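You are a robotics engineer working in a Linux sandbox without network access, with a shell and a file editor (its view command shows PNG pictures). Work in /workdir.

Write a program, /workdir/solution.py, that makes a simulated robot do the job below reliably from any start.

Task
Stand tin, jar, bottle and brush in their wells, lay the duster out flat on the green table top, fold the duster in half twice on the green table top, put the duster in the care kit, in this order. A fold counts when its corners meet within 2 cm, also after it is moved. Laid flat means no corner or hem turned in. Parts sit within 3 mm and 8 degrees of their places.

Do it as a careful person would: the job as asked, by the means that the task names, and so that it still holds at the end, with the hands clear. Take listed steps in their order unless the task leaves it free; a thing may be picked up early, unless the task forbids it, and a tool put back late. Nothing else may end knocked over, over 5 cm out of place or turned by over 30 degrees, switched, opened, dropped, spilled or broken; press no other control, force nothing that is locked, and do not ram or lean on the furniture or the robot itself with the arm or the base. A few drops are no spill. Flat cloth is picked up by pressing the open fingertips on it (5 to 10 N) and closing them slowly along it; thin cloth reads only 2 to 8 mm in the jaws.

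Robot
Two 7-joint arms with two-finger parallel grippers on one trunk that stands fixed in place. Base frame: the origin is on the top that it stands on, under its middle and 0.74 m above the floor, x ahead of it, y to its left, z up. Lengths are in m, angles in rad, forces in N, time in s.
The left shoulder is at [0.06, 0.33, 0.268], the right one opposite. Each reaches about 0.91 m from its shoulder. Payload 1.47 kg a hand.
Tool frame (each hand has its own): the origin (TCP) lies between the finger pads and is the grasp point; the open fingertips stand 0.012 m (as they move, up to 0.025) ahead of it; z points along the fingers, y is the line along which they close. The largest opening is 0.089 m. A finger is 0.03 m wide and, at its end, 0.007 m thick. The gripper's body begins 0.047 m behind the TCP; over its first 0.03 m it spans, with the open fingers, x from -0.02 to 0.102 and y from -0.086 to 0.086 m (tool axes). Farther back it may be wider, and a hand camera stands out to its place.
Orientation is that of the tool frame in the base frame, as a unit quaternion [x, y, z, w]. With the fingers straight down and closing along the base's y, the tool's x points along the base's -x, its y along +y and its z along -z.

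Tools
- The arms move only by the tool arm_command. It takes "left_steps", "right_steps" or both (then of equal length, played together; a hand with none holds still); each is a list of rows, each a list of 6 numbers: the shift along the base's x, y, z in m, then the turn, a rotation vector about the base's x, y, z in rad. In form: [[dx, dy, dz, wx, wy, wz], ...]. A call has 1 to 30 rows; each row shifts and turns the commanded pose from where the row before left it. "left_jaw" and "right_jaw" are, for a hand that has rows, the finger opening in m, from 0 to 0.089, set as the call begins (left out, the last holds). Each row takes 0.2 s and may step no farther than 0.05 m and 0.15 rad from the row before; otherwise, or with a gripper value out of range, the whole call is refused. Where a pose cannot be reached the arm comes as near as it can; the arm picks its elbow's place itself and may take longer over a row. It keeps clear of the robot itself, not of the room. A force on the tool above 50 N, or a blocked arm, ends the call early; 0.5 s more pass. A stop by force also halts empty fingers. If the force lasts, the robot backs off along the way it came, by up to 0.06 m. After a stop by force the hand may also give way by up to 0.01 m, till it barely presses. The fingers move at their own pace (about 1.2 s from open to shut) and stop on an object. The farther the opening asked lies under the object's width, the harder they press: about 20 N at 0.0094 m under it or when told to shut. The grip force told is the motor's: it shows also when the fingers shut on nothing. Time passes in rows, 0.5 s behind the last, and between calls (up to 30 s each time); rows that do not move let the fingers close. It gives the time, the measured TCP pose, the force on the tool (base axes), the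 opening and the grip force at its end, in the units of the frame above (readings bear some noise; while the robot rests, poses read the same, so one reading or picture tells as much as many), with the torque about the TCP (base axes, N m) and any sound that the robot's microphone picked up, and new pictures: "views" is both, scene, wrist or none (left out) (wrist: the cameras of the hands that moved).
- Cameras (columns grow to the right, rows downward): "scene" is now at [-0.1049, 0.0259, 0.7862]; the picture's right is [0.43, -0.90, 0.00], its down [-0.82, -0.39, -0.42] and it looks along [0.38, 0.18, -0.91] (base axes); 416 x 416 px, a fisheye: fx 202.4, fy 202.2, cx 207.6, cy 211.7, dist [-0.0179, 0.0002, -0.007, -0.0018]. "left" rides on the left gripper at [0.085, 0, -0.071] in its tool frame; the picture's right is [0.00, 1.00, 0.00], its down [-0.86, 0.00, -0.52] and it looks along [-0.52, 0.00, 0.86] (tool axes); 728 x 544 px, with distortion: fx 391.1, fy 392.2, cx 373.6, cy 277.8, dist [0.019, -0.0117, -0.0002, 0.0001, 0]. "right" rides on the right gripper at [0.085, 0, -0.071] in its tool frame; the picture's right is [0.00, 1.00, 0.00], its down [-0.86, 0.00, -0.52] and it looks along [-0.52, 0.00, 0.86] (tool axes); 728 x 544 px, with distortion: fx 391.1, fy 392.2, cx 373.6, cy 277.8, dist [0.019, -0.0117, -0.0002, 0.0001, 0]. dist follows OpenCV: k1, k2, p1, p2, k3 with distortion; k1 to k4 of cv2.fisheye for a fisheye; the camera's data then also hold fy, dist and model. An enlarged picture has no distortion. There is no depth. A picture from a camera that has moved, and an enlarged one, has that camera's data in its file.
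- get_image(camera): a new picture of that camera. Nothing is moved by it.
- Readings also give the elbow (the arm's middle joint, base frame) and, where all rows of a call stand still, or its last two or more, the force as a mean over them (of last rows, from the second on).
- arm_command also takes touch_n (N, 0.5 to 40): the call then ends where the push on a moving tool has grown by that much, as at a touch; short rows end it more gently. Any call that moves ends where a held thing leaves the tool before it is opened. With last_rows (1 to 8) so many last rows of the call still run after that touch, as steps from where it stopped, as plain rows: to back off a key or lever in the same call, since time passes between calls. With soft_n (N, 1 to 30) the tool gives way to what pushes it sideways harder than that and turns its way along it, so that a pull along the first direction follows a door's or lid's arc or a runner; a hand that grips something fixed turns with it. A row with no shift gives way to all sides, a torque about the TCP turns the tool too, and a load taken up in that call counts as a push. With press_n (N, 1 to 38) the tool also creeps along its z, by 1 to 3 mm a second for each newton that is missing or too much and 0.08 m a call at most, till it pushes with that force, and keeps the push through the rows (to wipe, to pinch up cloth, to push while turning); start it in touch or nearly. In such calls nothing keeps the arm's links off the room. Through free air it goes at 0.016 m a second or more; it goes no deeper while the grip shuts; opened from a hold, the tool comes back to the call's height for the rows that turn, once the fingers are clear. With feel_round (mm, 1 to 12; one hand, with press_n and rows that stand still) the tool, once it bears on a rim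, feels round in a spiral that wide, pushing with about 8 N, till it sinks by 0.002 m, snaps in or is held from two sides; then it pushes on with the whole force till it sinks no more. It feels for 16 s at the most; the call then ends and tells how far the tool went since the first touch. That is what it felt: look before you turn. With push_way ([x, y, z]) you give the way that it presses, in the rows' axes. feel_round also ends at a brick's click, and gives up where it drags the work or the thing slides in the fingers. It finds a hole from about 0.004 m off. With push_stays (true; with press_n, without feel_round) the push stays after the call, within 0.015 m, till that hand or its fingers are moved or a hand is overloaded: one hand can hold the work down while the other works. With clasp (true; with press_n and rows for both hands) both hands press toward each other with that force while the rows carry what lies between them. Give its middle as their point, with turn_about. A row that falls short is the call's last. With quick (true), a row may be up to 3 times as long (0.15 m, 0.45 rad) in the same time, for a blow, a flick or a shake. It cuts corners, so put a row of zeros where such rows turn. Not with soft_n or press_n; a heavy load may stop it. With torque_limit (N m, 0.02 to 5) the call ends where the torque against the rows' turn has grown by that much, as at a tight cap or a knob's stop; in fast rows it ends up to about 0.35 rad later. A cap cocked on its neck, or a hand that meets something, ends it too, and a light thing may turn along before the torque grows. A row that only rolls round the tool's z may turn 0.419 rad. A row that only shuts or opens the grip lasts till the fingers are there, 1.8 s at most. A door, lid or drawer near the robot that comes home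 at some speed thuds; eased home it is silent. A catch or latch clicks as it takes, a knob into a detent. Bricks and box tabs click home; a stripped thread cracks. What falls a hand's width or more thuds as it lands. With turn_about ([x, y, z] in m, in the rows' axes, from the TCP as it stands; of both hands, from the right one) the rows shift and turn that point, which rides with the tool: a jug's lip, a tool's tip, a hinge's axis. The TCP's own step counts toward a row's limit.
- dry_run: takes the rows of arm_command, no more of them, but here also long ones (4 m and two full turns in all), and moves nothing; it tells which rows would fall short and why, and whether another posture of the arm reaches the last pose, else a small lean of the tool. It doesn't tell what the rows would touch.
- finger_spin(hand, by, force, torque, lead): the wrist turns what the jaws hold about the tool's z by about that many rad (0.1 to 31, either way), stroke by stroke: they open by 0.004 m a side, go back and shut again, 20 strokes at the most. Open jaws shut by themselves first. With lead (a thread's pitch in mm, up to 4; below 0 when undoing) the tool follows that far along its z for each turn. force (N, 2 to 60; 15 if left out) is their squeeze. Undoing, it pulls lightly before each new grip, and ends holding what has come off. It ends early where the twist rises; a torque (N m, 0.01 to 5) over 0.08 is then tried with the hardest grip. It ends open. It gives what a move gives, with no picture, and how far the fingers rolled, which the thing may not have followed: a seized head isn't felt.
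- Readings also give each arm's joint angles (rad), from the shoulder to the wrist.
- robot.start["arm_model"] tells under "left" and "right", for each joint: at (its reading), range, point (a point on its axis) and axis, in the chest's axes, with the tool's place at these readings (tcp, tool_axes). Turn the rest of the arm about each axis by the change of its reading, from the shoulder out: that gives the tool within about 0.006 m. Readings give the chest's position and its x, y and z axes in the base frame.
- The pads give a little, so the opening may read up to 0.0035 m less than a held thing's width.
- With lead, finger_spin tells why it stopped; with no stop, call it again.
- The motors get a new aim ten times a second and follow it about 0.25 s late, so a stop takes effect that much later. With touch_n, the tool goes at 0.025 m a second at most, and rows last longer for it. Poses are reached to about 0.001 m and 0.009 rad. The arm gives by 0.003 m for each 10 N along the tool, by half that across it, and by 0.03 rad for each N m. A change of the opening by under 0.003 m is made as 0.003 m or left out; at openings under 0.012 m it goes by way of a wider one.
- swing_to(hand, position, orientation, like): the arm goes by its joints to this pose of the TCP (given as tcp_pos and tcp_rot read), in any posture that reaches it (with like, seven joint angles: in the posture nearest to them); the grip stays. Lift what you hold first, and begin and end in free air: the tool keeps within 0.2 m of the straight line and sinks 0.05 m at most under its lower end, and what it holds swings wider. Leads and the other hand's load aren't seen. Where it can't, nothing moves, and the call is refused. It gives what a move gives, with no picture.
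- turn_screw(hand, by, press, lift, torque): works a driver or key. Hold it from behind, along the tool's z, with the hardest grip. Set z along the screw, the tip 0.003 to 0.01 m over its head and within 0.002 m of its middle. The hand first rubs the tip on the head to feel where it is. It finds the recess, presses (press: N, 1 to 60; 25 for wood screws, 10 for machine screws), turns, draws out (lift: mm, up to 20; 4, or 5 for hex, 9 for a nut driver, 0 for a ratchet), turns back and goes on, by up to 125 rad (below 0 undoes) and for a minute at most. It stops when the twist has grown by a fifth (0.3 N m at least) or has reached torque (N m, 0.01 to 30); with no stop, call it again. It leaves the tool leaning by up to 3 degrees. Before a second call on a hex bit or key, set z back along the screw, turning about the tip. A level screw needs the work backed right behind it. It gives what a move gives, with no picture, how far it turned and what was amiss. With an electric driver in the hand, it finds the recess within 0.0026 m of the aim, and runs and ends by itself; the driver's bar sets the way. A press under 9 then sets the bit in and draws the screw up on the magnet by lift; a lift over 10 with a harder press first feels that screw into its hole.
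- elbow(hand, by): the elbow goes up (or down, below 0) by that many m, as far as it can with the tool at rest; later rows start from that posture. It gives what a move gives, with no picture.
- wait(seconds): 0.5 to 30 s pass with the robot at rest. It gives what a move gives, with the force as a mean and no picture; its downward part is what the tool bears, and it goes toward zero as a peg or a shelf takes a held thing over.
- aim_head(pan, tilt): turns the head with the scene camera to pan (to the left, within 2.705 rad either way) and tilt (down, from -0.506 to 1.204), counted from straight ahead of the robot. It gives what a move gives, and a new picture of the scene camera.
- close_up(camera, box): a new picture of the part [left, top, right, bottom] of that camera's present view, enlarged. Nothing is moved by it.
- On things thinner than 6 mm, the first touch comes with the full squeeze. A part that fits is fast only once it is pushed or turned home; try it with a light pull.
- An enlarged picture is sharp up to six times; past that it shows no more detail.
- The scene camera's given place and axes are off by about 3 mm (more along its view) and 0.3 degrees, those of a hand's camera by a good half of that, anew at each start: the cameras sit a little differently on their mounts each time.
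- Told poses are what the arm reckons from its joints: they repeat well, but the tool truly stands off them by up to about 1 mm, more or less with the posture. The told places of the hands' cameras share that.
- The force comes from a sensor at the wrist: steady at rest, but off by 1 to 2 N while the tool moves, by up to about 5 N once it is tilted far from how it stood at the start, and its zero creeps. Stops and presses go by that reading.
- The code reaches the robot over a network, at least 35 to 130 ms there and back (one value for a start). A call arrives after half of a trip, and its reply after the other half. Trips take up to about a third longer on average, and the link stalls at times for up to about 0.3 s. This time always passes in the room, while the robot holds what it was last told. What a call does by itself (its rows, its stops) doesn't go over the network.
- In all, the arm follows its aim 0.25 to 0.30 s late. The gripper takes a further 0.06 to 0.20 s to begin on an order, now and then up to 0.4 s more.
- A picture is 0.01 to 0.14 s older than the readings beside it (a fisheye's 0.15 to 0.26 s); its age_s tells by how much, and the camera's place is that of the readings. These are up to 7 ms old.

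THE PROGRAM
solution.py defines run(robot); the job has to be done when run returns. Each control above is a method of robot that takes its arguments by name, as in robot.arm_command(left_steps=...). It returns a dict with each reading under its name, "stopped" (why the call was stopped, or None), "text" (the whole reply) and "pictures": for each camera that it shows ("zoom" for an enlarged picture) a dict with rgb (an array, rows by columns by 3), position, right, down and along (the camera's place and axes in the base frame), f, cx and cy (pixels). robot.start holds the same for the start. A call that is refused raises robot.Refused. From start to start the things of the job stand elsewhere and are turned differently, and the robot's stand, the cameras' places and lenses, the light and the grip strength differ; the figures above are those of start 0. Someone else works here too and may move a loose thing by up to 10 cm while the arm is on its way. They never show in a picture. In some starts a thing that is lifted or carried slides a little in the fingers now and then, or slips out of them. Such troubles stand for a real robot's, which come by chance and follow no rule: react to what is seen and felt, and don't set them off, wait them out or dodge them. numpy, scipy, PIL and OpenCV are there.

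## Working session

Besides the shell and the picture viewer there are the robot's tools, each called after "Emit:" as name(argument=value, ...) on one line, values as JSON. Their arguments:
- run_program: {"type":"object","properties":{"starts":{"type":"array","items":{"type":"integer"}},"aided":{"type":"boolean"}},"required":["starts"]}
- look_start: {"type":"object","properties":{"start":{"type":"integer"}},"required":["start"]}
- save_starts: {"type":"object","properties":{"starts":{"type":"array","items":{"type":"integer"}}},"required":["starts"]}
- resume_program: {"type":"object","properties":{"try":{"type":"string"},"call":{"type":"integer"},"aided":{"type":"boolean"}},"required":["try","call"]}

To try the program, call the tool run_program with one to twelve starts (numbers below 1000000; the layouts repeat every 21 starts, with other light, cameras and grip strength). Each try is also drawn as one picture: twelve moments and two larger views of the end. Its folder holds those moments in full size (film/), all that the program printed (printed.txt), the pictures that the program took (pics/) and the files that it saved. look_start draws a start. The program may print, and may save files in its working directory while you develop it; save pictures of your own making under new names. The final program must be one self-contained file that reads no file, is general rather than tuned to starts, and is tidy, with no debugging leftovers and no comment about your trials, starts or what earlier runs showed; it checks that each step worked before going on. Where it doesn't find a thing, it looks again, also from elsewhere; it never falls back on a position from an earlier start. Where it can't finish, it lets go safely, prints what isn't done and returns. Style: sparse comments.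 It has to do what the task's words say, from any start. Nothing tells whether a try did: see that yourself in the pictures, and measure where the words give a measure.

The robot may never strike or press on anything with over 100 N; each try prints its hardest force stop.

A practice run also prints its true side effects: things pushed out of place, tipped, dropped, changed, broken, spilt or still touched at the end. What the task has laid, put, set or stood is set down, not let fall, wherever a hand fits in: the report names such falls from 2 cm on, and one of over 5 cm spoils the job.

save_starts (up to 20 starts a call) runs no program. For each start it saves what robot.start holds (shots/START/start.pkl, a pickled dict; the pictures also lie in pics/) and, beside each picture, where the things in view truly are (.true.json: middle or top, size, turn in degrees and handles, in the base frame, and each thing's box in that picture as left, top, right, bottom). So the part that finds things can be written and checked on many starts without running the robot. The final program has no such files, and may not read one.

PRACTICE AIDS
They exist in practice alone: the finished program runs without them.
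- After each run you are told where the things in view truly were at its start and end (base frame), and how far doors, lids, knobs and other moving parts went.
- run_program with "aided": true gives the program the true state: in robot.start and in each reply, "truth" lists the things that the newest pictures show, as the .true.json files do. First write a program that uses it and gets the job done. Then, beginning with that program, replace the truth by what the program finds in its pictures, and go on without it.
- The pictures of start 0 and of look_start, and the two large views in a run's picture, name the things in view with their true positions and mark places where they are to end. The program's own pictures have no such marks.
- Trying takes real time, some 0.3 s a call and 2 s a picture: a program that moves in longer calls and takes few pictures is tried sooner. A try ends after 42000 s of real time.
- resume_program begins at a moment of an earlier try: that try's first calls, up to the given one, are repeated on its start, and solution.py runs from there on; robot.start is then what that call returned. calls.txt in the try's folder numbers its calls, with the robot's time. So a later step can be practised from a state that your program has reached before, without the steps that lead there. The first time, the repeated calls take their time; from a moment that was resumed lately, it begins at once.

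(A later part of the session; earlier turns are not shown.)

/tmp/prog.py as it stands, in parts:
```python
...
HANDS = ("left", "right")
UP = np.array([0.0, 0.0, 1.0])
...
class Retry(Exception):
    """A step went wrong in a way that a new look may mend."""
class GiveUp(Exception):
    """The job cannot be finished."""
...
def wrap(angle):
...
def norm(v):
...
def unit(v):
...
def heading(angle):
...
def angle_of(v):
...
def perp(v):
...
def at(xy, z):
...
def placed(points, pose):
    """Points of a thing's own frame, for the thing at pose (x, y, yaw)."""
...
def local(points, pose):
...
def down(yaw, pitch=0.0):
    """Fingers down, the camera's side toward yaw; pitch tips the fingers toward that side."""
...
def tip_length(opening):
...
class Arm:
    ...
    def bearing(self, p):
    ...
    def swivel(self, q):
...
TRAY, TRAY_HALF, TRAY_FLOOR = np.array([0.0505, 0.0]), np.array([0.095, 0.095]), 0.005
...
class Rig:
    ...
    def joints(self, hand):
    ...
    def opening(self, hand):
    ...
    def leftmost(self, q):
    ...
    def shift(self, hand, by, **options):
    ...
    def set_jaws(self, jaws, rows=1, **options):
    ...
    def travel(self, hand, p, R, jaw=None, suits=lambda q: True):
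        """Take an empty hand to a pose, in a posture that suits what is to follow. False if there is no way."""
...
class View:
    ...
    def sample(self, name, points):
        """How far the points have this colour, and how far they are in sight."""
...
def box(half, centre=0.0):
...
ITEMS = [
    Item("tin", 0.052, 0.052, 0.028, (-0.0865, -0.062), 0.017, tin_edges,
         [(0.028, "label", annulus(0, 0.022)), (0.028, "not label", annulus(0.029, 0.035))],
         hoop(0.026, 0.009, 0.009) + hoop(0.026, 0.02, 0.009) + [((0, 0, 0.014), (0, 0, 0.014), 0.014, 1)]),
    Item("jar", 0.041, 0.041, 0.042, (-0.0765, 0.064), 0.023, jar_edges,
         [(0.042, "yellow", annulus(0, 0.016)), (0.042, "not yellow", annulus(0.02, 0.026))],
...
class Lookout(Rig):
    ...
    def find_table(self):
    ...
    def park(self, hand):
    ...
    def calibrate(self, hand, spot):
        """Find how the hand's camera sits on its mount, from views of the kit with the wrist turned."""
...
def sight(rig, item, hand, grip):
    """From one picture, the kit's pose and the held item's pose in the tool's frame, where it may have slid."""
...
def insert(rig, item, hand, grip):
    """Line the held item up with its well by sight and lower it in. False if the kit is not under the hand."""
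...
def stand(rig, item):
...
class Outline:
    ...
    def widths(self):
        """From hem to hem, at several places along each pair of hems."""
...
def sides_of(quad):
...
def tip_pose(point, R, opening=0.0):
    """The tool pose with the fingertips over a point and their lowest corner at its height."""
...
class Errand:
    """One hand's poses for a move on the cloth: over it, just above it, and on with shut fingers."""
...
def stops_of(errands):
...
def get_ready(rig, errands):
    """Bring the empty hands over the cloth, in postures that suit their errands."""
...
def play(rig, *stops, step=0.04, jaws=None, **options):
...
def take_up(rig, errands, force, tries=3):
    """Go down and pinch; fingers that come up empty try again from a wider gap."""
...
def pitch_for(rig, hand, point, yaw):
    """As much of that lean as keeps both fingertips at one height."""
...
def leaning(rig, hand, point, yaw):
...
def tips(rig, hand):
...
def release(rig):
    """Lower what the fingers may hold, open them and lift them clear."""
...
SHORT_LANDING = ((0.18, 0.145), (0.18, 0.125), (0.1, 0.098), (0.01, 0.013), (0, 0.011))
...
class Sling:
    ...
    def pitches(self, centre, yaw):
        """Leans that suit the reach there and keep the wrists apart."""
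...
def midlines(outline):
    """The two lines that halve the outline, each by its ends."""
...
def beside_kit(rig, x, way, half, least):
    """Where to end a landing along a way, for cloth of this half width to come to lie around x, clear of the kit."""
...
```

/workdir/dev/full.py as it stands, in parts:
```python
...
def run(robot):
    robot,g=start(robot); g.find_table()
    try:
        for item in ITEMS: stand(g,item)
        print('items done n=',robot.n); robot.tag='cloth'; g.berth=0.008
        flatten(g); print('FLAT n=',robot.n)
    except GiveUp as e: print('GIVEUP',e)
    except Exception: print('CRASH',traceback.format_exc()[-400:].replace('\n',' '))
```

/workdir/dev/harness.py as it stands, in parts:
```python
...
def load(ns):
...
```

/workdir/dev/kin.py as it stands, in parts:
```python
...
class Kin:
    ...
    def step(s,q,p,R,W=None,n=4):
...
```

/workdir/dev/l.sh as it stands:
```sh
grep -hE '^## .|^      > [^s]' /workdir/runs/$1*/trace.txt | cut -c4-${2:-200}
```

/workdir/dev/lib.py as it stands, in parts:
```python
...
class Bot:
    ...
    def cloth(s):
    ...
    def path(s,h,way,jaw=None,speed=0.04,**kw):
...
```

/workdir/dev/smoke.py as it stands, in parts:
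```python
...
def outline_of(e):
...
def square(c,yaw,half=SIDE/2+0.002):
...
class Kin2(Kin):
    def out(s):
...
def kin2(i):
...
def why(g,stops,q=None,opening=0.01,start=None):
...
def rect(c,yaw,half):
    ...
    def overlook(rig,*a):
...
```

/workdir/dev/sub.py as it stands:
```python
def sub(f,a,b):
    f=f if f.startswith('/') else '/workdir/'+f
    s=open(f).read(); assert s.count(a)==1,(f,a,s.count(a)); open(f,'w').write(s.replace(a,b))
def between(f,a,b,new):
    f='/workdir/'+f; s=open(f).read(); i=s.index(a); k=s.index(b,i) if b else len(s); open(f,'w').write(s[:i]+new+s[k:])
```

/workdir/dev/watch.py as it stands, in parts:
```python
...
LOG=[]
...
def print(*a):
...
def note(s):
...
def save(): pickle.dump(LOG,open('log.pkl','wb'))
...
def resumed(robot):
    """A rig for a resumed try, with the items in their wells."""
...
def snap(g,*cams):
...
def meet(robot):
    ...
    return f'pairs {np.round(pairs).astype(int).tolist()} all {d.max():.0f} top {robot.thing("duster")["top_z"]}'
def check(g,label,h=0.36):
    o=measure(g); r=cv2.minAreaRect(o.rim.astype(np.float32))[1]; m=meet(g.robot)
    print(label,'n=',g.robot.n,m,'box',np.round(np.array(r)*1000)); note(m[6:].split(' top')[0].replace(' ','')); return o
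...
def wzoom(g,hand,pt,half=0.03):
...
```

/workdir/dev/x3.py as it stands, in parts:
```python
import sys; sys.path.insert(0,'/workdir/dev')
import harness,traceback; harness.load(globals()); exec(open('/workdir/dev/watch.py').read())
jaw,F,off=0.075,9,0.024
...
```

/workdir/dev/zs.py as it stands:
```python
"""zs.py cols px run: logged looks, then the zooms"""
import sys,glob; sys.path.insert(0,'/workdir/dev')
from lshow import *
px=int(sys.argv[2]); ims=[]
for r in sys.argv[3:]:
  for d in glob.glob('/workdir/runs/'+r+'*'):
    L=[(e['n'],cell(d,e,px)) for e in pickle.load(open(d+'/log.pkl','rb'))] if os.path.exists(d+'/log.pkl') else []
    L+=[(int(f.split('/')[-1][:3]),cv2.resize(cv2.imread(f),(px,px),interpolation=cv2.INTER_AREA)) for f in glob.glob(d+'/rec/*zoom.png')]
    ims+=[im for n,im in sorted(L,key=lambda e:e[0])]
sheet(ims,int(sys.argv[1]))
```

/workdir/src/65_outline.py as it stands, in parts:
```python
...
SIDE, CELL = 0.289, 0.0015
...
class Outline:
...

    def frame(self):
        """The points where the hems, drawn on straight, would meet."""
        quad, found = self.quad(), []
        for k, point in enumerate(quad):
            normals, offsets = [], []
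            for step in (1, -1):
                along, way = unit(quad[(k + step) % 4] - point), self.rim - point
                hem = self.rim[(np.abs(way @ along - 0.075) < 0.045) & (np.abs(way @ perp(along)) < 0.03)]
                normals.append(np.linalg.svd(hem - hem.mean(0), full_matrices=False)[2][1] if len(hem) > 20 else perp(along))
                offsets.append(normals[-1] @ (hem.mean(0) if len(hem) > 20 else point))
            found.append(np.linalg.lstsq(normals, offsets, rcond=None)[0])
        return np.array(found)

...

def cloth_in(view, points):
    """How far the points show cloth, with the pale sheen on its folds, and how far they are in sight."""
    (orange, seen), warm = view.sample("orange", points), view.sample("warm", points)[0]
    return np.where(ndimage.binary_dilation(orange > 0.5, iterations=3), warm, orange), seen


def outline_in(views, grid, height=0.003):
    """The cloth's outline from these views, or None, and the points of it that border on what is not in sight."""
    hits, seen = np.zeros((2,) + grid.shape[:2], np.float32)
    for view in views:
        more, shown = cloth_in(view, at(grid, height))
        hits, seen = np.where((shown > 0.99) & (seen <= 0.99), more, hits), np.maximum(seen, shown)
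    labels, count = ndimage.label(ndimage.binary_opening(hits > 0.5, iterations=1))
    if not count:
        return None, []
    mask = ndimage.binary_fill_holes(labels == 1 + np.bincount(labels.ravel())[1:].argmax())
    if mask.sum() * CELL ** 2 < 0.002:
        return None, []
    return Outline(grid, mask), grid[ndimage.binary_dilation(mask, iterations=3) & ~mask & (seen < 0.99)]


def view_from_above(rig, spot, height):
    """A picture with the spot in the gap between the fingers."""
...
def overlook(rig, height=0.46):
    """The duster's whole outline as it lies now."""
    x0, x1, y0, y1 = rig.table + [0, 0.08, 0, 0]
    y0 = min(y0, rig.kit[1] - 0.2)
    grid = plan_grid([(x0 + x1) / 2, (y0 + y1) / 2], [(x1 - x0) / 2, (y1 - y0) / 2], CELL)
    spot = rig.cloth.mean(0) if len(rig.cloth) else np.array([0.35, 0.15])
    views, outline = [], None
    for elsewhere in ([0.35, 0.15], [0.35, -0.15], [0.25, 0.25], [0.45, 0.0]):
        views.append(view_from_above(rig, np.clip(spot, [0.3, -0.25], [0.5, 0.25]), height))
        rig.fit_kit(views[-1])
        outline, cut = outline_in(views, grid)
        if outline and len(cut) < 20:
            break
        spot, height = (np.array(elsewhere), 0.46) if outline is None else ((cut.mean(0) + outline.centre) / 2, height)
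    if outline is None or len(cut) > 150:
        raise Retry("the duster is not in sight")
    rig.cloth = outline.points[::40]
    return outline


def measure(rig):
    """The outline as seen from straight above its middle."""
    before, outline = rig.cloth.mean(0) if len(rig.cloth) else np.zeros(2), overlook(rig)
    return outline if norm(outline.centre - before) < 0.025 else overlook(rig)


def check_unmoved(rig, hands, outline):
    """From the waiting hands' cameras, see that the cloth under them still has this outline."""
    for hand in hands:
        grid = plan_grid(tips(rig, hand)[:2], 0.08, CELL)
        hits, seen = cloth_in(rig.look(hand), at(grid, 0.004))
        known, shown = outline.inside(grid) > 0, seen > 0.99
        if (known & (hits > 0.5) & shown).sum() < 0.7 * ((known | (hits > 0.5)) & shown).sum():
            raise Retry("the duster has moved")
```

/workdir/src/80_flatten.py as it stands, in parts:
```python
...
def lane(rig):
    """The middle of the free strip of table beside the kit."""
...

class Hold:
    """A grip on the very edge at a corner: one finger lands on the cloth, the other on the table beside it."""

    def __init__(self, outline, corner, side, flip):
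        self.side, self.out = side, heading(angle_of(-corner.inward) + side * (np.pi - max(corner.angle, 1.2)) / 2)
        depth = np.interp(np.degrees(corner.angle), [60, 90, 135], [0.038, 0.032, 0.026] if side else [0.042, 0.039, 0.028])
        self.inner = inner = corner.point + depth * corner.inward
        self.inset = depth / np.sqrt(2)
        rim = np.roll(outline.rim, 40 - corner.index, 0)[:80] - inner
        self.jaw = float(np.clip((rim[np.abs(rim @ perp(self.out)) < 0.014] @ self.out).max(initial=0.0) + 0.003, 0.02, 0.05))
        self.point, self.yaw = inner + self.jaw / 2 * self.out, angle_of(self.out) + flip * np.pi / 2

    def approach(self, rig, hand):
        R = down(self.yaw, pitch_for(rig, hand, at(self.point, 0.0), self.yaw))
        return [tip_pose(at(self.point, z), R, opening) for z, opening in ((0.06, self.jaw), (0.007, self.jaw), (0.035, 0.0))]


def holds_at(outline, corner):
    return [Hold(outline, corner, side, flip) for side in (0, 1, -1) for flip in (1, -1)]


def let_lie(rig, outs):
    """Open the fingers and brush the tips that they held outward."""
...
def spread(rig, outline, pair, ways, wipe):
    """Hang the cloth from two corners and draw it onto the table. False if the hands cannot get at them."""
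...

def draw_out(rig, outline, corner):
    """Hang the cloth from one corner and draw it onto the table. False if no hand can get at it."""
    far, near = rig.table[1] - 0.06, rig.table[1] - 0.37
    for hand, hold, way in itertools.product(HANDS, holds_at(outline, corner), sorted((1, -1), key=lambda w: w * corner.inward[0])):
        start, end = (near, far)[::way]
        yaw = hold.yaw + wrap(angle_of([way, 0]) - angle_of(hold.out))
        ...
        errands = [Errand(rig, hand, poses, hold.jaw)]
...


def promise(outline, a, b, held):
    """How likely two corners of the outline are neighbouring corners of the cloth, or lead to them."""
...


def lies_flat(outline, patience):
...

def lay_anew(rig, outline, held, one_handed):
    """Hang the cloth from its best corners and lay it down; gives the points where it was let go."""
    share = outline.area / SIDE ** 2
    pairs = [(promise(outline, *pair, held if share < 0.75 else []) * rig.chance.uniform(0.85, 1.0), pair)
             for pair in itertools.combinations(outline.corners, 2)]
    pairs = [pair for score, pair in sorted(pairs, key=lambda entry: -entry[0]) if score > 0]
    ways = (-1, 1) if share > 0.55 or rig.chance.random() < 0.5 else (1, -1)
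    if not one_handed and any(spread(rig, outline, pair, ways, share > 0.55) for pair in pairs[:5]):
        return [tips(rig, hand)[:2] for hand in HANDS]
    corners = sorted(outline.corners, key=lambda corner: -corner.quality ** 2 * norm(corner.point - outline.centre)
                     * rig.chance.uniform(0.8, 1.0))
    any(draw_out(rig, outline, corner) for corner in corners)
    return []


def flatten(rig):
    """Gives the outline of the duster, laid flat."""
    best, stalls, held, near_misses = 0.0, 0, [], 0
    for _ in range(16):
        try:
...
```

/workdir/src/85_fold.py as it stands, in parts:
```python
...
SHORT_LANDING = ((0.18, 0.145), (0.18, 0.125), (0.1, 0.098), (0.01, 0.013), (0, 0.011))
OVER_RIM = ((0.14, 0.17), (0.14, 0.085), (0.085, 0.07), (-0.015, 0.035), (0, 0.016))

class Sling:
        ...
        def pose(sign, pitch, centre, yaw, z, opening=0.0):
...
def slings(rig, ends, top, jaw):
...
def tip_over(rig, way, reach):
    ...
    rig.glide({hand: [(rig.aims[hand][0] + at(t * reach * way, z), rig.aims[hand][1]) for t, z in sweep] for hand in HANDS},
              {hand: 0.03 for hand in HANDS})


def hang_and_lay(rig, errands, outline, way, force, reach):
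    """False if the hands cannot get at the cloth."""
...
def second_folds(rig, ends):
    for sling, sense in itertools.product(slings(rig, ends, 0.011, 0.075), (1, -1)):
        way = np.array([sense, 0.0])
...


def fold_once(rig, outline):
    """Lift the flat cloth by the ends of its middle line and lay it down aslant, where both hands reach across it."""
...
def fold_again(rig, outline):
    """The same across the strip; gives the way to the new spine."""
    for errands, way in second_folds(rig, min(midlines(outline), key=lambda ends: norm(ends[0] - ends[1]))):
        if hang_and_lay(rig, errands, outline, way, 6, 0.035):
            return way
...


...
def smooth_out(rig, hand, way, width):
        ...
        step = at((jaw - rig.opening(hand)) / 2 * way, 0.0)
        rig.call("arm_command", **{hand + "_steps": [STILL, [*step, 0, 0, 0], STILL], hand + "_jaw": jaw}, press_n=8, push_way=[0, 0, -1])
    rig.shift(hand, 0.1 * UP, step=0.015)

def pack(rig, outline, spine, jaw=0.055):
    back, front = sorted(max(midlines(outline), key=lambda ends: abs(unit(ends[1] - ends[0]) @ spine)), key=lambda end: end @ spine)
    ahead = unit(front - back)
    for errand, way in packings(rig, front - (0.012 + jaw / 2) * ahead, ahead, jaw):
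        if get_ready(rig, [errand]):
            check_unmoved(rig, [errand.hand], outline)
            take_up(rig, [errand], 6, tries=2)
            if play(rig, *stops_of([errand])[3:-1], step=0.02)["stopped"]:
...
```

View /workdir/viz/m.png

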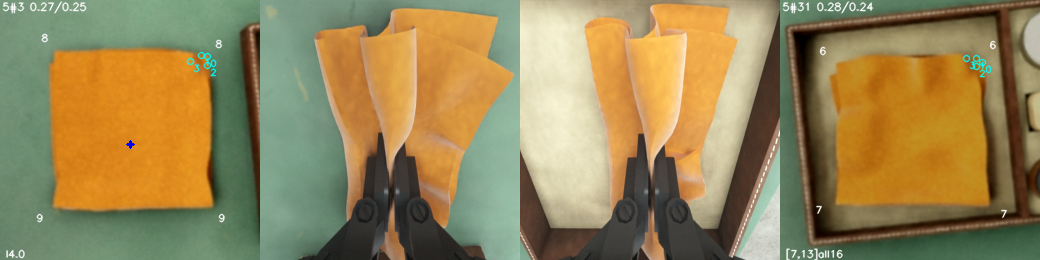

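```bash
cd /workdir; python - <<'E'
exec(open('/workdir/dev/sub.py').read())
f='src/65_outline.py'
between(f,'def cloth_in(','    labels, count','''def cloth_in(view, points, kit):
    """How far the points show cloth, with the pale sheen on its folds, and how far they are in sight."""
    (orange, seen), warm = view.sample("orange", points), view.sample("warm", points)[0]
    sheen = ndimage.binary_dilation(orange > 0.5, iterations=3) & ~box(KIT_HALF)(local(points, kit))
    return np.where(sheen, warm, orange), seen


def outline_in(views, grid, kit):
    """The cloth's outline from these views, or None, and the points of it that border on what is not in sight."""
    hits, seen = np.zeros((2,) + grid.shape[:2], np.float32)
    for view in views:
        more, shown = cloth_in(view, at(grid, 0.003 + TRAY_FLOOR * box(KIT_HALF)(local(grid, kit))), kit)
        hits, seen = np.where((shown > 0.99) & (seen <= 0.99), more, hits), np.maximum(seen, shown)
''')
sub(f,"outline_in(views, grid)\n","outline_in(views, grid, rig.kit)\n")
sub(f,"at(grid, 0.004))","at(grid, 0.004), rig.kit)")
between(f,'def measure(','def check_unmoved','''def measure(rig, height):
    """The outline as seen from straight above its middle."""
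    before, outline = rig.cloth.mean(0) if len(rig.cloth) else np.zeros(2), overlook(rig, height)
    return outline if norm(outline.centre - before) < 0.025 else overlook(rig, height)


''')
sub(f,"np.clip(spot, [0.3, -0.25], [0.5, 0.25])","np.clip(spot, [0.3, -0.32], [0.5, 0.25])")
sub(f,'''    def frame(self):''','''    def size(self):
        """The sides of its box, the shorter first."""
        return np.sort(cv2.minAreaRect(self.rim.astype(np.float32))[1])

    def frame(self):''')

f='src/80_flatten.py'
between(f,'class Hold:','def holds_at','''class Grip:
    """A pinch in the midst of the cloth."""

    force, low, clear = 9, 0.016, 0.36

    def __init__(self, point, yaw):
        self.point, self.yaw, self.out, self.jaw = point, yaw, perp(heading(yaw)), 0.06

    def approach(self, rig, hand):
        R = down(self.yaw, pitch_for(rig, hand, at(self.point, 0.0), self.yaw))
        return [tip_pose(at(self.point, z), R, opening) for z, opening in ((0.06, self.jaw), (self.low, self.jaw), (0.035, 0.0))]


class Hold(Grip):
    """A grip on the very edge at a corner: one finger lands on the cloth, the other on the table beside it."""

    force, low, clear = 6, 0.007, 0.2

    def __init__(self, outline, corner, side, flip):
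        self.side, self.out = side, heading(angle_of(-corner.inward) + side * (np.pi - max(corner.angle, 1.2)) / 2)
        depth = np.interp(np.degrees(corner.angle), [60, 90, 135], [0.038, 0.032, 0.026] if side else [0.042, 0.039, 0.028])
        self.inner = inner = corner.point + depth * corner.inward
        self.inset = depth / np.sqrt(2)
        rim = np.roll(outline.rim, 40 - corner.index, 0)[:80] - inner
        self.jaw = float(np.clip((rim[np.abs(rim @ perp(self.out)) < 0.014] @ self.out).max(initial=0.0) + 0.003, 0.02, 0.05))
        self.point, self.yaw = inner + self.jaw / 2 * self.out, angle_of(self.out) + flip * np.pi / 2


''')
between(f,'def draw_out(','def promise','''def draw_out(rig, holds, ways):
    """Hang the cloth from one of these holds and draw it onto the table. False if no hand can get at any."""
    far, near = rig.table[1] - 0.06, rig.table[1] - 0.37
    for hand, hold, way in itertools.product(HANDS, holds, ways):
        start, end = (near, far)[::way]
        yaw = hold.yaw + wrap(angle_of([way, 0]) - angle_of(hold.out))
        poses = hold.approach(rig, hand) + [leaning(rig, hand, at(hold.point, hold.clear), hold.yaw)]
        poses += [leaning(rig, hand, np.array([x, lane(rig), z]), yaw)
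                  for x, z in ((start, 0.42), (start, 0.35), (end - 0.02 * way, 0.02), (end, 0.008), (end + 0.036 * way, 0.018))]
        errands = [Errand(rig, hand, poses, hold.jaw)]
        if get_ready(rig, errands):
            stops = stops_of(errands)
            take_up(rig, errands, hold.force)
            play(rig, *stops[3:-1], step=0.03)
            let_lie(rig, {hand: np.array([way, 0.0])})
            rig.cloth = np.array([[(far + near) / 2, lane(rig)]])
            return True
    return False


def fetch(rig, outline):
    """Take the cloth wherever the fingers fit, and draw it onto the free part of the table."""
    points = outline.points[outline.depth[outline.mask] > 0.015]
    points = points[points[:, 0] < rig.table[1] - 0.05]
    picks = points[rig.chance.permutation(len(points))[:24]]
    return any(draw_out(rig, [Grip(point, rig.kit[2] + k * np.pi / 2) for k in range(4)], (1, -1)) for point in picks)


''')
between(f,'def lay_anew(','def flatten(','''def lay_anew(rig, outline, held, one_handed):
    """Hang the cloth from its best corners and lay it down; gives the points where it was let go."""
    if box(KIT_HALF)(local(outline.points, rig.kit)).mean() > 0.3 and fetch(rig, outline):
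        return []
    share = outline.area / SIDE ** 2
    pairs = [(promise(outline, *pair, held) * rig.chance.uniform(0.85, 1.0), pair)
             for pair in itertools.combinations(outline.corners, 2)]
    pairs = [pair for score, pair in sorted(pairs, key=lambda entry: -entry[0]) if score > 0]
    ways = (-1, 1) if share > 0.55 or rig.chance.random() < 0.5 else (1, -1)
    if not one_handed and any(spread(rig, outline, pair, ways, share > 0.55) for pair in pairs[:5]):
        return [tips(rig, hand)[:2] for hand in HANDS]
    corners = sorted(outline.corners, key=lambda corner: -corner.quality ** 2 * norm(corner.point - outline.centre)
                     * rig.chance.uniform(0.8, 1.0))
    if not any(draw_out(rig, holds_at(outline, corner), (1, -1) if corner.inward[0] < 0 else (-1, 1)) for corner in corners):
        fetch(rig, outline)
    return []


''')
between(f,'def flatten(',None,'''def flatten(rig, anew=False):
    """Gives the outline of the duster, laid flat; with anew it is laid afresh, however it lies."""
    best, stalls, held, near_misses = 0.0, 0, [], 0
    for _ in range(30):
        try:
            outline = overlook(rig)
            share = outline.area / SIDE ** 2
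            if not anew and lies_flat(outline, min(near_misses, 4)):
                return outline
            anew, near_misses = False, near_misses + (share > 0.97)
            best, stalls = (share, 0) if share > best + 0.05 else (best, stalls + 1)
            held = lay_anew(rig, outline, held, share < 0.28 or stalls > 3 and share < 0.6)
            best *= bool(held)
        except Retry as trouble:
            print(trouble)
            release(rig)
    raise GiveUp("the duster is not laid flat")


''')

f='src/85_fold.py'
sub(f,"((0.14, 0.17), (0.14, 0.085)","((0.14, 0.2), (0.14, 0.085)")
sub(f,"def pack(rig, outline, spine, jaw=0.055):","def pack(rig, outline, spine, jaw=0.075):")
sub(f,"front - (0.012 + jaw / 2) * ahead","front - (0.024 + jaw / 2) * ahead")
sub(f,"take_up(rig, [errand], 6, tries=2)","take_up(rig, [errand], 9, tries=2)")
sub(f,"hand + \"_jaw\": jaw}","hand + \"_jaw\": float(jaw)}")
sub(f,"for sling, sense in itertools.product(slings(rig, ends, 0.011, 0.075), (1, -1)):","for sling, sense in itertools.product(slings(rig, ends, 0.011, 0.075), rig.chance.permutation([1, -1])):")
sub(f,"hang_and_lay(rig, errands, outline, way, 6, 0.035)","hang_and_lay(rig, errands, outline, way, 7, 0.0)")
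sub(f,"{hand: 0.03 for hand in HANDS}","{hand: 0.035 for hand in HANDS}")
E
python - <<'E'
exec(open('/workdir/dev/smoke.py').read().split("if __name__")[0])
import traceback
check_unmoved=lambda *a:None
i=0; g=kin2(i)
def mid(): return np.mean([tips(g,h)[:2] for h in HANDS],0)
try:
    s=fold_once(g,square([g.table[1]-0.19,lane(g)],0.2*(i%3-1))); c=mid()-0.085*s; view_from_above(g,c,0.36)
    s2=fold_again(g,rect(c,angle_of(s),np.array([0.073,0.145]))); c=mid()-0.085*s2; view_from_above(g,c,0.36)
    pack(g,rect(c,angle_of(s2),np.array([0.073,0.073])),s2); print('ok')
except Retry: print(traceback.format_exc()[-1200:]); print(g.joints('left'),g.pose('left')[0],g.leftmost(g.joints('left')),g.table)
E
```

```text
ok
```

```bash
cd /workdir; cat >> src/85_fold.py <<'E'


def is_folded(outline, size, play):
    """Whether the outline is a full rectangle of this size; layers that miss each other make it larger."""
    excess = outline.size() - size
    return -0.014 < excess.min() and excess.max() < play and outline.area > 0.88 * np.prod(size)


def persist(rig, step, size, play, *arguments):
    """Do a step on the folded duster, and once more if it fails and leaves the fold as it was."""
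    for last in (False, True):
        outline = measure(rig, 0.25 + size[1] / 2)
        if not is_folded(outline, size, play):
            raise Retry("the duster's corners do not meet")
        try:
            return step(rig, outline, *arguments)
        except Retry as trouble:
            if last:
                raise
            print(trouble)
            release(rig)


def put_away(rig):
    """Lay the duster flat, fold it twice and pack it; after a poor fold, begin again."""
    for attempt in range(12):
        try:
            outline = flatten(rig, anew=attempt > 0)
            side, play = np.median(outline.widths()), 0.012 + 0.0005 * attempt
            strip, packet = np.array([side / 2, side]), np.full(2, side / 2)
            fold_once(rig, outline)
            spine = persist(rig, fold_again, strip, play)
            persist(rig, pack, packet, play, spine)
            outline = measure(rig, 0.32)
            if is_folded(outline, packet, play + 0.002) and box(TRAY_HALF + 0.002, TRAY)(local(outline.rim, rig.kit)).all():
                return
            print("the duster does not lie folded in the tray")
        except Retry as trouble:
            print(trouble)
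            release(rig)
    raise GiveUp("the duster does not lie folded in the kit")


E
cat > src/90_run.py <<'E'
def run(robot):
    rig = Lookout(robot)
    rig.find_table()
    for item in ITEMS:
        stand(rig, item)
    rig.berth = 0.008
    put_away(rig)
E
python - <<'E'
exec(open('/workdir/dev/sub.py').read())
sub('dev/watch.py',"def check(g,label,h=0.36):\n    o=measure(g);","def check(g,label,h=0.36):\n    o=measure(g,h);")
E
cat > dev/stats.py <<'E'
import sys; sys.path.insert(0,'/workdir/dev')
import harness,traceback,time; harness.load(globals()); exec(open('/workdir/dev/watch.py').read())
LIMIT=6500
def run(robot):
    robot,g=start(robot); g.find_table(); t0=time.time(); say=lambda *a:(print(*a),_bp(*a)); import builtins; _bp=lambda *a:None
    def stage(label):
        LOG[-1]['stage']=label; save()
    f0=is_folded
    def folded(o,size,play):
        label='strip' if size[1]>0.2 else 'tray' if box(TRAY_HALF,TRAY)(local(o.centre,g.kit)) else 'packet'
        C=corners(robot); d=cdist(C,C); err=min(max(d[0,1],d[2,3]),max(d[0,3],d[1,2])) if label=='strip' else d.max()
        print('CHECK',label,'n=',robot.n,meet(robot),'excess',((o.size()-size)*1000).round(),'fill',round(o.area/np.prod(size),2),f0(o,size,play))
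        LOG[-1].update(stage=label,size=size,err=err); note(f'{label} {err*1000:.0f}')
        return err<0.03 and label!='tray'
    globals()['is_folded']=folded
    l0=flatten
    def flat(rig,anew=False):
        if time.time()-t0>LIMIT: raise GiveUp('time')
        o=l0(rig,anew); stage('flat'); print('FLAT n=',robot.n,(sides_of(corners(robot))*1000).round(),round(time.time()-t0)); return o
    globals()['flatten']=flat
    o0=overlook
    def look(rig,*a):
        if time.time()-t0>LIMIT+1500: raise GiveUp('time')
        return o0(rig,*a)
    globals()['overlook']=look
    h0=hang_and_lay
    def hang(rig,errands,outline,way,force,reach):
        reach=reach*(rig.chance.random()<0.5); ok=h0(rig,errands,outline,way,force,reach)
        if ok: print('SLING',way.round(2),reach,robot.n); LOG[-1].update(way=way,reach=reach); save()
        return ok
    globals()['hang_and_lay']=hang
    try:
        try:
            for item in ITEMS: stand(g,item)
        except GiveUp as e: print('GIVEUP',e)
        print('items done n=',robot.n); robot.tag='cloth'; g.berth=0.008
        g.park('right'); g.calibrate('left',placed(TRAY,g.kit))
        put_away(g)
    except GiveUp as e: print('GIVEUP',e)
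    except Exception: print('CRASH',traceback.format_exc()[-600:].replace('\n',' '))
E
cat > /tmp/t3.py <<'E'
exec(open('/workdir/dev/smoke.py').read().split("if __name__")[0])
import traceback
check_unmoved=lambda *a:None
def job(a):
    i,seed=a; g=kin2(i); g.chance=np.random.default_rng(seed); t=time.time(); out=f'{i} '
    def mid(): return np.mean([tips(g,h)[:2] for h in HANDS],0)
    try:
        g.park('right'); spot=placed(TRAY,g.kit); out+=''.join('ny'[g.travel('left',at(spot,0.19),down(g.arms['left'].bearing(spot)+turn))] for turn in (0,1.4,-1.4))+' '
        s=fold_once(g,square([g.table[1]-0.19,lane(g)],0.2*((i+seed)%3-1))); c=mid()-0.06*s; view_from_above(g,c,0.4)
        s2=fold_again(g,rect(c,angle_of(s),np.array([0.073,0.145]))); c=mid()-0.05*s2; out+=f'{s2[0]:.0f} '; view_from_above(g,c,0.32)
        pack(g,rect(c,angle_of(s2),np.array([0.073,0.073])),s2); out+='packed '; view_from_above(g,placed(TRAY,g.kit),0.32)
        out+=str(fetch(g,rect(placed(TRAY,g.kit),g.kit[2],np.array([0.073,0.073]))))
    except Retry as e: out+=str(e)+' '+' '.join(f.name for f in traceback.extract_tb(e.__traceback__)[1:])
    return out+f' {time.time()-t:.0f}'
import multiprocessing as mp
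print(' | '.join(mp.Pool().map(job,[(i,s) for i in range(21) for s in (0,1)])))
E
python /tmp/t3.py
```

```text
0 yyy 1 packed True 7 | 0 yyy 1 packed True 6 | 1 yyy the hands cannot get at the middle of the strip fold_again 16 | 1 yyy the hands cannot get at the middle of the strip fold_again 17 | 2 yyy 1 packed True 6 | 2 yyy 1 packed True 5 | 3 nnn 1 the left arm could meet the wall pack smooth_out shift move glide rows_ahead 7 | 3 nnn 1 the left arm could meet the wall pack smooth_out shift move glide rows_ahead 5 | 4 yyy 1 packed True 6 | 4 yyy 1 packed True 6 | 5 yyy the hands cannot get at the middle of the strip fold_again 7 | 5 yyy the hands cannot get at the middle of the strip fold_again 7 | 6 yyy 1 packed True 5 | 6 yyy 1 packed True 6 | 7 nnn 1 packed True 6 | 7 nnn 1 packed True 6 | 8 yyy the hands cannot get at the middle of the strip fold_again 9 | 8 yyy the hands cannot get at the middle of the strip fold_again 7 | 9 yyy 1 packed True 5 | 9 yyy 1 packed True 6 | 10 nnn 1 packed True 6 | 10 nnn 1 packed True 10 | 11 yyy 1 packed True 5 | 11 yyy -1 packed True 8 | 12 yyy the hands cannot get at the middle of the strip fold_again 6 | 12 yyy the hands cannot get at the middle of the strip fold_again 7 | 13 yyy 1 packed True 6 | 13 yyy 1 packed True 6 | 14 yyy 1 packed True 6 | 14 yyy -1 packed True 8 | 15 yyy 1 packed True 6 | 15 yyy 1 packed True 6 | 16 yyy 1 packed True 6 | 16 yyy 1 packed True 6 | 17 yyy the hands cannot get at the middle of the strip fold_again 7 | 17 yyy the hands cannot get at the middle of the strip fold_again 6 | 18 yyy the hands cannot get at the middle of the strip fold_again 5 | 18 yyy 1 packed True 6 | 19 yyy 1 packed True 11 | 19 yyy -1 packed True 41 | 20 yyy 1 packed True 6 | 20 yyy 1 packed True 6
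```

```bash
cd /workdir; cat > dev/x3.py <<'E'
import sys; sys.path.insert(0,'/workdir/dev')
import harness,traceback; harness.load(globals()); exec(open('/workdir/dev/watch.py').read())
jaw,F,sense=0.075,8,1
def run(robot):
    robot,g=resumed(robot); g.berth=0.008; g.mounts['left']=np.array([-1.5,-0.1,-0.2,-0.7,0.1,0.1])/1000
    try:
        g.cloth=corners(robot)[:,:2].mean(0)[None]+[-0.06,0.04]; o=check(g,'F1',0.4)
        ends=max(midlines(o),key=lambda e:norm(e[0]-e[1])); P=ends.mean(0); ahead=unit(ends[0]-ends[1]); ahead*=np.sign(ahead[0])*sense
        way=np.array([sense,0.]); end=np.array([0.42,0.13])+0.06*way; turn=wrap(angle_of(way)-angle_of(ahead))
        for h,flip in itertools.product(HANDS,(1,-1)):
            yaw=angle_of(ahead)+flip*np.pi/2
            stops=[(P,0,*l) for l in ((0.06,jaw),(0.011,jaw),(0.04,))]+[(P,0,0.15)]+[(end-t*way,1,z) for t,z in SHORT_LANDING]
            e=Errand(g,h,[tip_pose(at(s,z),down(yaw+t*turn),*op) for s,t,z,*op in stops],jaw)
            if get_ready(g,[e]): break
        def st(l,pic=True):
            p=tips(g,h); wzoom(g,h,at(p,max(0.01,p[2]-0.05)),0.11) if pic else snap(g,'scene'); print(l,g.opening(h),np.round(p*1000).astype(int).tolist(),str(np.round((corners(robot)-at(p,0))*1000).astype(int).tolist()).replace(' ',''),meet(robot))
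        take_up(g,[e],F,tries=2); st('pinch'); S=stops_of([e])
        play(g,*S[3:-4],step=0.02); st('hang'); play(g,*S[-4:],step=0.02); st('landed')
        g.set_jaws({h:0.035}); g.shift(h,0.1*UP,step=0.015); g.cloth=(end-0.055*way)[None]; check(g,'F2',0.32)
    except Exception: print('CRASH',traceback.format_exc()[-400:].replace('\n',' '))
E
cp dev/x3.py solution.py
```

```text
(no output)
```

Emit:
resume_program(try="074_start5", call=204, aided=true)

```text
start 5: the program ran to its end; ended at 411 s after 24 calls; force stops 0; side effects: none; picture: runs/089_start5/film.png
truly, at the start (base frame, m): care kit middle [0.451, -0.152, 0.015], turned 96.0 degrees; horsehair brush middle [0.203, -0.195, 0.018], turned -158.0 degrees; balm tin middle [0.214, 0.024, 0.014], turned 112.0 degrees; wax jar middle [0.287, -0.357, 0.021], turned 123.0 degrees; lotion bottle middle [0.178, -0.054, 0.042], turned 41.0 degrees; duster middle [0.343, 0.28, 0.02], its own corners [[0.384, 0.165, 0.001], [0.379, 0.273, 0.003], [0.252, 0.386, 0.001], [0.374, 0.253, 0.051]], 19% lying open; green table top top [0.25, 0.062, 0.0], turned 0.0 degrees; care kit top [0.446, -0.101, 0.005], turned 96.0 degrees
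truly, at the end (base frame, m): care kit middle [0.451, -0.151, 0.015], turned 96.0 degrees; horsehair brush middle [0.46, -0.249, 0.03], turned -174.0 degrees; balm tin middle [0.522, -0.231, 0.026], turned 52.0 degrees; wax jar middle [0.395, -0.234, 0.033], turned 135.0 degrees; lotion bottle middle [0.398, -0.28, 0.054], turned 70.0 degrees; duster middle [0.44, 0.131, 0.006], its own corners [[0.366, 0.085, 0.001], [0.378, 0.076, 0.001], [0.365, 0.057, 0.011], [0.389, 0.069, 0.002]], 25% lying open; green table top top [0.25, 0.062, 0.0], turned 0.0 degrees; care kit top [0.446, -0.101, 0.005], turned 96.0 degrees
```

```bash
cd /workdir; sh dev/l.sh 089; python dev/zs.py 5 220 089
```

```text
look n=2 area 0.530 sides [298 146 288 139] 0.51 
F1 n= 2 pairs [7, 10] all 291 top 0.014 box [300. 152.]
pinched n= 12 [0.0029]
pinch 0.0029 [422, 231, 3] [[100,76,1],[1,-134,1],[5,-136,9],[100,68,1]] pairs [8, 9] all 232 top 0.037
hang 0.0029 [297, 131, 140] [[17,-33,15],[25,-46,21],[6,-68,23],[21,-41,32]] pairs [19, 29] all 38 top 0.169
landed 0.0029 [480, 130, 11] [[-114,-45,1],[-102,-54,1],[-115,-72,11],[-90,-61,2]] pairs [15, 29] all 29 top 0.04
look n=24 area 0.278 sides [146 154 141 146] 0.25 
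F2 n= 24 pairs [28, 25] all 30 top 0.031 box [152. 159.]
```

View /workdir/viz/m.png

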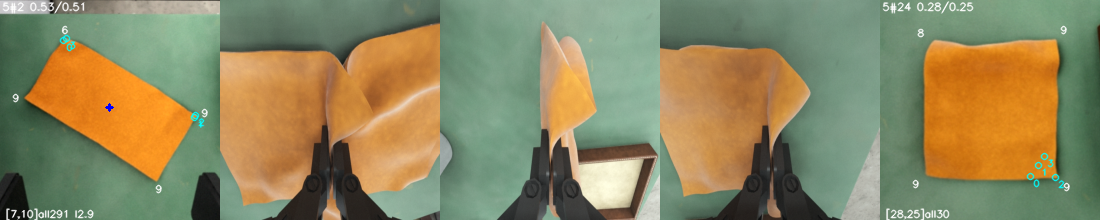

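```bash
cd /workdir; cat > /tmp/curl.py <<'E'
exec(open('/workdir/dev/smoke.py').read().split("if __name__")[0])
import re
for d in sorted(glob.glob('/workdir/runs/0[4-9]*/log.pkl')):
    L=pickle.load(open(d,'rb')); hist=['','','','']; out=[]
    for k,e in enumerate(L):
        if not e['truth']: continue
        C=np.array(e['truth']['own_corners'])
        if e['area']>0.93*SIDE**2:
            o=outline_of(e); F=o.frame(); dist=cdist(C[:,:2],F).min(1)*1000
            out.append(' '.join(f'{hist[i][-7:]}:{dist[i]:.0f}/{C[i,2]*1000:.0f}' for i in range(4)))
        kinds=re.findall(r'[FN][=f]([BCD])([BCD])',e['note']); ops=re.findall(r'([lr])(\d+\.\d)',e['note']); now=['.']*4
        for h,p in e['marks']:
            i=np.linalg.norm(C[:,:2]-p,axis=1).argmin()
            if norm(C[i,:2]-p)<0.05:
                op=[float(v) for a,v in ops if a==h[0]]; kind=kinds[-1][h=='right'] if kinds else 'X'
                now[i]=kind.lower() if op and op[-1]<1.3 else kind
        hist=[a+b for a,b in zip(hist,now)]
    if out: print(d.split('/')[-2],' | '.join(out[-3:]))
E
python /tmp/curl.py
```

```text
046_start0 ..XX.:7/6 .x..X:14/4 XX..X:10/1 .....:6/1
046_start4 .XX:4/11 ..X:4/12 XX.:5/6 ...:23/1 | .XXX:10/8 ..XX:5/4 XX..:5/5 ....:17/1 | .XXX..:4/1 ..XXX.:6/1 XX..XX:9/6 .....x:22/1
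048_start3 .XX.X..:11/1 ..XX...:9/-13 X.....X:4/1 ....X.X:7/7 | XX.X..X:6/1 .XX...X:8/-14 .....X.:3/1 ...X.X.:7/7 | X.X..X.:6/1 XX...X.:8/-14 ....X..:4/1 ..X.X..:7/8
048_start5 XX....X:8/1 X.X.X..:2/1 ..XX...:12/20 .X.X..X:63/1 | X....X.:6/1 .X.X..X:5/4 .XX...X:8/16 X.X..X.:61/1 | ....X..:4/1 X.X..X.:4/4 XX...X.:8/16 .X..X..:47/1
049_start4 X..X..X:14/8 ..X.xXX:11/1 .XXXXX.:2/1 .......:55/1 | ..X..X.:14/6 xXX..X.:19/1 XX.XX.X:1/1 ...xX.X:55/3
050_start4 :14/8 :10/1 :2/1 :54/1
051_start4 :14/8 :10/1 :3/1 :54/1
052_start4 :15/8 :11/1 :2/1 :54/1
053_start2 ..:4/8 .X:29/9 .X:7/1 ..:2/5 | ...:5/8 .X.:30/9 .X.:5/1 ...:2/5 | ....:5/7 .X.X:32/6 .X.x:7/1 ....:3/6
054_start2 ..:4/8 XX:18/18 xX:5/1 ..:2/6 | ...:4/5 XXX:12/17 xXX:6/1 ...:2/7 | ....:4/5 XXXX:8/15 xXXX:6/1 ....:2/7
055_start4 :15/8 :11/1 :2/1 :56/1
056_start4 :15/8 :11/1 :2/1 :56/1
058_start4 x.:4/4 X.:13/1 ..:1/1 ..:1/1 | x..:4/5 X..:11/1 ..X:3/2 ..x:3/1 | x..x:7/5 X..X:24/1 ..X.:4/1 ..x.:3/1
059_start4 :5/4 :13/1 :2/1 :2/1 | x:5/5 .:12/1 x:0/2 x:2/1
061_start0 .BDC:26/26 .BBB:26/1 X...:3/7 ....:2/1 | .BDCDD:4/21 .BBBBB:26/1 X.....:2/7 ......:2/1
061_start19 .....D:9/1 .....B:18/26 XX.XB.:1/1 ......:3/1 | .....D.:4/12 .....B.:9/1 XX.XB.B:3/5 ......D:13/15 | ....D.D:2/1 ....B.B:19/15 X.XB.B.:4/1 .....D.:7/3
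061_start2 .B.b...:9/1 ..B....:30/23 X...B.B:8/14 ...BBXB:14/2 | B.b...B:7/15 .B.....:9/1 ...B.B.:6/1 ..BBXBB:3/10 | .b...BB:4/20 B......:7/1 ..B.B..:5/1 .BBXBBB:1/8
061_start3 ...B.:7/12 ....B:7/1 xXB.B:7/2 .....:7/1
061_start5 ..:2/4 ..:14/8 XB:36/23 .C:22/16 | ..C:9/4 ..B:3/1 XB.:4/9 .C.:6/1
062_start4 :4/4 :13/1 :3/1 :1/1
063_start5 :8/4 :3/1 :5/9 :6/1
064_start5 :9/4 :4/1 :4/9 :6/1
065_start4 :4/4 :13/1 :3/1 :1/1
066_start4 :4/4 :13/1 :3/1 :1/1
067_start4 :4/4 :12/1 :2/1 :1/1
068_start5 :9/4 :2/1 :4/9 :6/1
069_start4 :4/4 :12/1 :2/1 :1/1
070_start5 :8/4 :2/1 :5/9 :5/1
071_start4 :4/4 :12/1 :2/1 :1/1
072_start3 :9/12 :6/1 :10/2 :8/1
073_start4 :2/4 :11/1 :1/1 :3/1 | .:2/4 .:11/1 .:1/1 .:4/1
074_start5 :11/4 :2/1 :3/9 :7/1 | .:11/4 .:3/1 .:2/9 .:7/1
079_start5 :10/4 :2/1 :2/3 :5/1 | .:9/4 .:3/1 .:2/3 .:6/1
082_start5 :11/4 :2/1 :3/9 :7/1 | .:9/4 X:6/1 .:3/10 .:7/1
```

```bash
cd /workdir; cat > /tmp/t4.py <<'E'
exec(open('/workdir/dev/smoke.py').read().split("if __name__")[0])
check_unmoved=lambda *a:None
def job(i):
    g=kin2(i); out=f'{i} {lane(g):.2f} '; rng=np.random.default_rng(1); ends=[]
    G=globals(); h0=hang_and_lay
    def h(rig,errands,outline,way,*a):
        if errands: ends.append(np.mean([e.poses[-2][0]+tip_length(0)*e.poses[-2][1][:,2] for e in errands],0)[:2])
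        return bool(errands)
    G['hang_and_lay']=h
    s=fold_once(g,square([g.table[1]-0.19,lane(g)],0.0)); c=ends[0]-0.057*s; out+=f'{angle_of(s):.2f} {c.round(2)} '
    for k in range(8):
        try: out+='+-'[int(fold_again(g,rect(c+rng.normal(0,0.008,2),angle_of(s)+rng.normal(0,0.04),np.array([0.075,0.15])))[0]<0)]
        except Retry: out+='.'
    G['hang_and_lay']=h0
    return out
import multiprocessing as mp
print('\n'.join(mp.Pool().map(job,[0,1,2,3,5,7,8,12,16,17,18,19])))
E
python /tmp/t4.py
```

```text
0 0.12 2.39 [0.41 0.12] ++--++-+
1 0.13 2.79 [0.31 0.17] +...++..
2 0.12 2.39 [0.43 0.18] ++--++-+
3 0.12 2.39 [0.42 0.1 ] ++--++-+
5 0.18 2.39 [0.42 0.23] ++--++-+
7 0.12 2.39 [0.42 0.18] ++--++-+
8 0.18 2.59 [0.37 0.24] +...--+.
12 0.16 2.59 [0.42 0.21] ++-+--++
16 0.14 2.39 [0.41 0.2 ] ++--++-+
17 0.12 2.59 [0.38 0.18] +..+--+.
18 0.13 2.39 [0.41 0.19] ++--++-+
19 0.22 2.59 [0.37 0.27] ++-.--+-
```

```bash
cd /workdir; cat > /tmp/t5.py <<'E'
exec(open('/workdir/dev/smoke.py').read().split("if __name__")[0])
for i,c,a in ((1,[0.31,0.17],2.75),(8,[0.37,0.24],2.63),(17,[0.38,0.18],2.63),(17,[0.38,0.18],2.55)):
    g=kin2(i); print(i,g.table.round(3),g.kit.round(2)); c=np.array(c); ends=[c+0.075*heading(a),c-0.075*heading(a)]
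    for sling in slings(g,ends,0.011,0.075):
        way=np.array([1.,0]); end=beside_kit(g,0.42,way,SIDE/4,0.06)
        print('  yaw',round(sling.yaw,2),sling.pitches(sling.centre,sling.yaw).round(2),sling.pitches(end,np.pi/2).round(2),end)
        E=sling.errands(sling.pitches(sling.centre,sling.yaw),[])
        print('   post',[len(e.postures) for e in E])
        for qs in itertools.product(*(e.postures for e in E)):
            S=stops_of(E); print('    ',[round(g.arms[h].swivel(q),1) for h,q in zip(HANDS,qs)],why(g,S[1:3],dict(zip(HANDS,qs)),0.075,S[0]))
E
python /tmp/t5.py 2>&1 | cut -c1-170 | awk '!/^     \[/ || c++%3==0'
```

```text
1 [-0.145  0.545 -0.395  0.53 ] [ 0.4  -0.2   1.62]
  yaw 2.75 [ 0.07 -0.25] [-0.09 -0.09] [0.48 0.06]
   post [1, 3]
     [np.float64(0.6), np.float64(-0.0)] (0.006, 'slack', 'left', 5, (0.258, 0.191, 0.029), [-0.1, -0.4, 0.9, 3.0, 0.6, 0.5, 3.0])
  yaw -0.39 [-0.09 -0.09] [-0.09 -0.09] [0.48 0.06]
   post [3, 3]
     [np.float64(0.8), np.float64(-0.0)] (-0.052, 'partner', 'left', 3, (0.364, 0.148, 0.078), '')
     [np.float64(1.0), np.float64(-0.0)] (-0.081, 'partner', 'left', 5, (0.364, 0.148, 0.029), '')
     [np.float64(0.5), np.float64(-0.0)] (-0.038, 'partner', 'left', 1, (0.364, 0.148, 0.124), '')
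8 [-0.141  0.545 -0.025  0.525] [ 0.4  -0.14  1.61]
  yaw 2.63 [-0.02 -0.16] [-0.09 -0.09] [0.48 0.1 ]
   post [0, 3]
  yaw -0.51 [-0.14 -0.04] [-0.09 -0.09] [0.48 0.1 ]
   post [3, 3]
     [np.float64(0.8), np.float64(0.0)] (-0.059, 'partner', 'left', 3, (0.422, 0.211, 0.079), '')
     [np.float64(1.0), np.float64(0.0)] (-0.083, 'partner', 'left', 2, (0.422, 0.211, 0.102), '')
     [np.float64(0.5), np.float64(0.0)] (-0.048, 'partner', 'left', 0, (0.422, 0.211, 0.147), '')
17 [-0.135  0.56  -0.39   0.53 ] [ 0.42 -0.2   1.61]
  yaw 2.63 [-0.06 -0.12] [-0.09 -0.09] [0.48 0.06]
   post [0, 3]
  yaw -0.51 [-0.1  -0.08] [-0.09 -0.09] [0.48 0.06]
   post [3, 3]
     [np.float64(0.8), np.float64(0.0)] (-0.07, 'partner', 'left', 5, (0.431, 0.151, 0.029), '')
     [np.float64(1.0), np.float64(0.0)] (-0.094, 'partner', 'left', 3, (0.431, 0.151, 0.078), '')
     [np.float64(0.5), np.float64(0.0)] (-0.048, 'partner', 'left', 0, (0.431, 0.151, 0.147), '')
17 [-0.135  0.56  -0.39   0.53 ] [ 0.42 -0.2   1.61]
  yaw 2.55 [-0.04 -0.14] [-0.09 -0.09] [0.48 0.06]
   post [1, 3]
     [np.float64(1.0), np.float64(-0.0)] (0.002, 'self', 'left', 5, (0.332, 0.212, 0.029), '')
  yaw -0.59 [-0.11 -0.07] [-0.09 -0.09] [0.48 0.06]
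   post [3, 3]
     [np.float64(0.8), np.float64(0.0)] (-0.072, 'partner', 'left', 4, (0.429, 0.147, 0.054), '')
     [np.float64(1.0), np.float64(0.0)] (-0.086, 'partner', 'left', 3, (0.429, 0.147, 0.079), '')
     [np.float64(0.5), np.float64(0.0)] (-0.052, 'partner', 'left', 0, (0.429, 0.147, 0.147), '')
```

```bash
cd /workdir; python - <<'E'
exec(open('/workdir/dev/sub.py').read())
between('src/85_fold.py',"        options = (self.errands(first","        return next((errands",'''        leans = [first + t * (last - first) for t in (0.0, 0.5, 1.0)[:1 + 2 * (norm(last - first) > 0.05)]]
        options = (self.errands(pitches, stops) for pitches in leans + [first + t * np.array([1, -1]) for t in (0.12, 0.24, -0.12)])
''')
E
time python /tmp/t4.py
```

```text
0 0.12 2.39 [0.41 0.12] ++--++-+
1 0.13 2.59 [0.37 0.19] ++-+--++
2 0.12 2.39 [0.43 0.18] ++--++-+
3 0.12 2.39 [0.42 0.1 ] ++--++-+
5 0.18 2.39 [0.42 0.23] ++--++-+
7 0.12 2.39 [0.42 0.18] ++--++-+
8 0.18 2.59 [0.37 0.24] ++-+--++
12 0.16 2.39 [0.42 0.21] ++--++-+
16 0.14 2.39 [0.41 0.2 ] ++--++-+
17 0.12 2.59 [0.38 0.18] ++-+--++
18 0.13 2.39 [0.41 0.19] ++--++-+
19 0.22 2.59 [0.37 0.27] ++-+--++
real	0m45.425s
user	1m16.585s
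sys	0m0.368s
```

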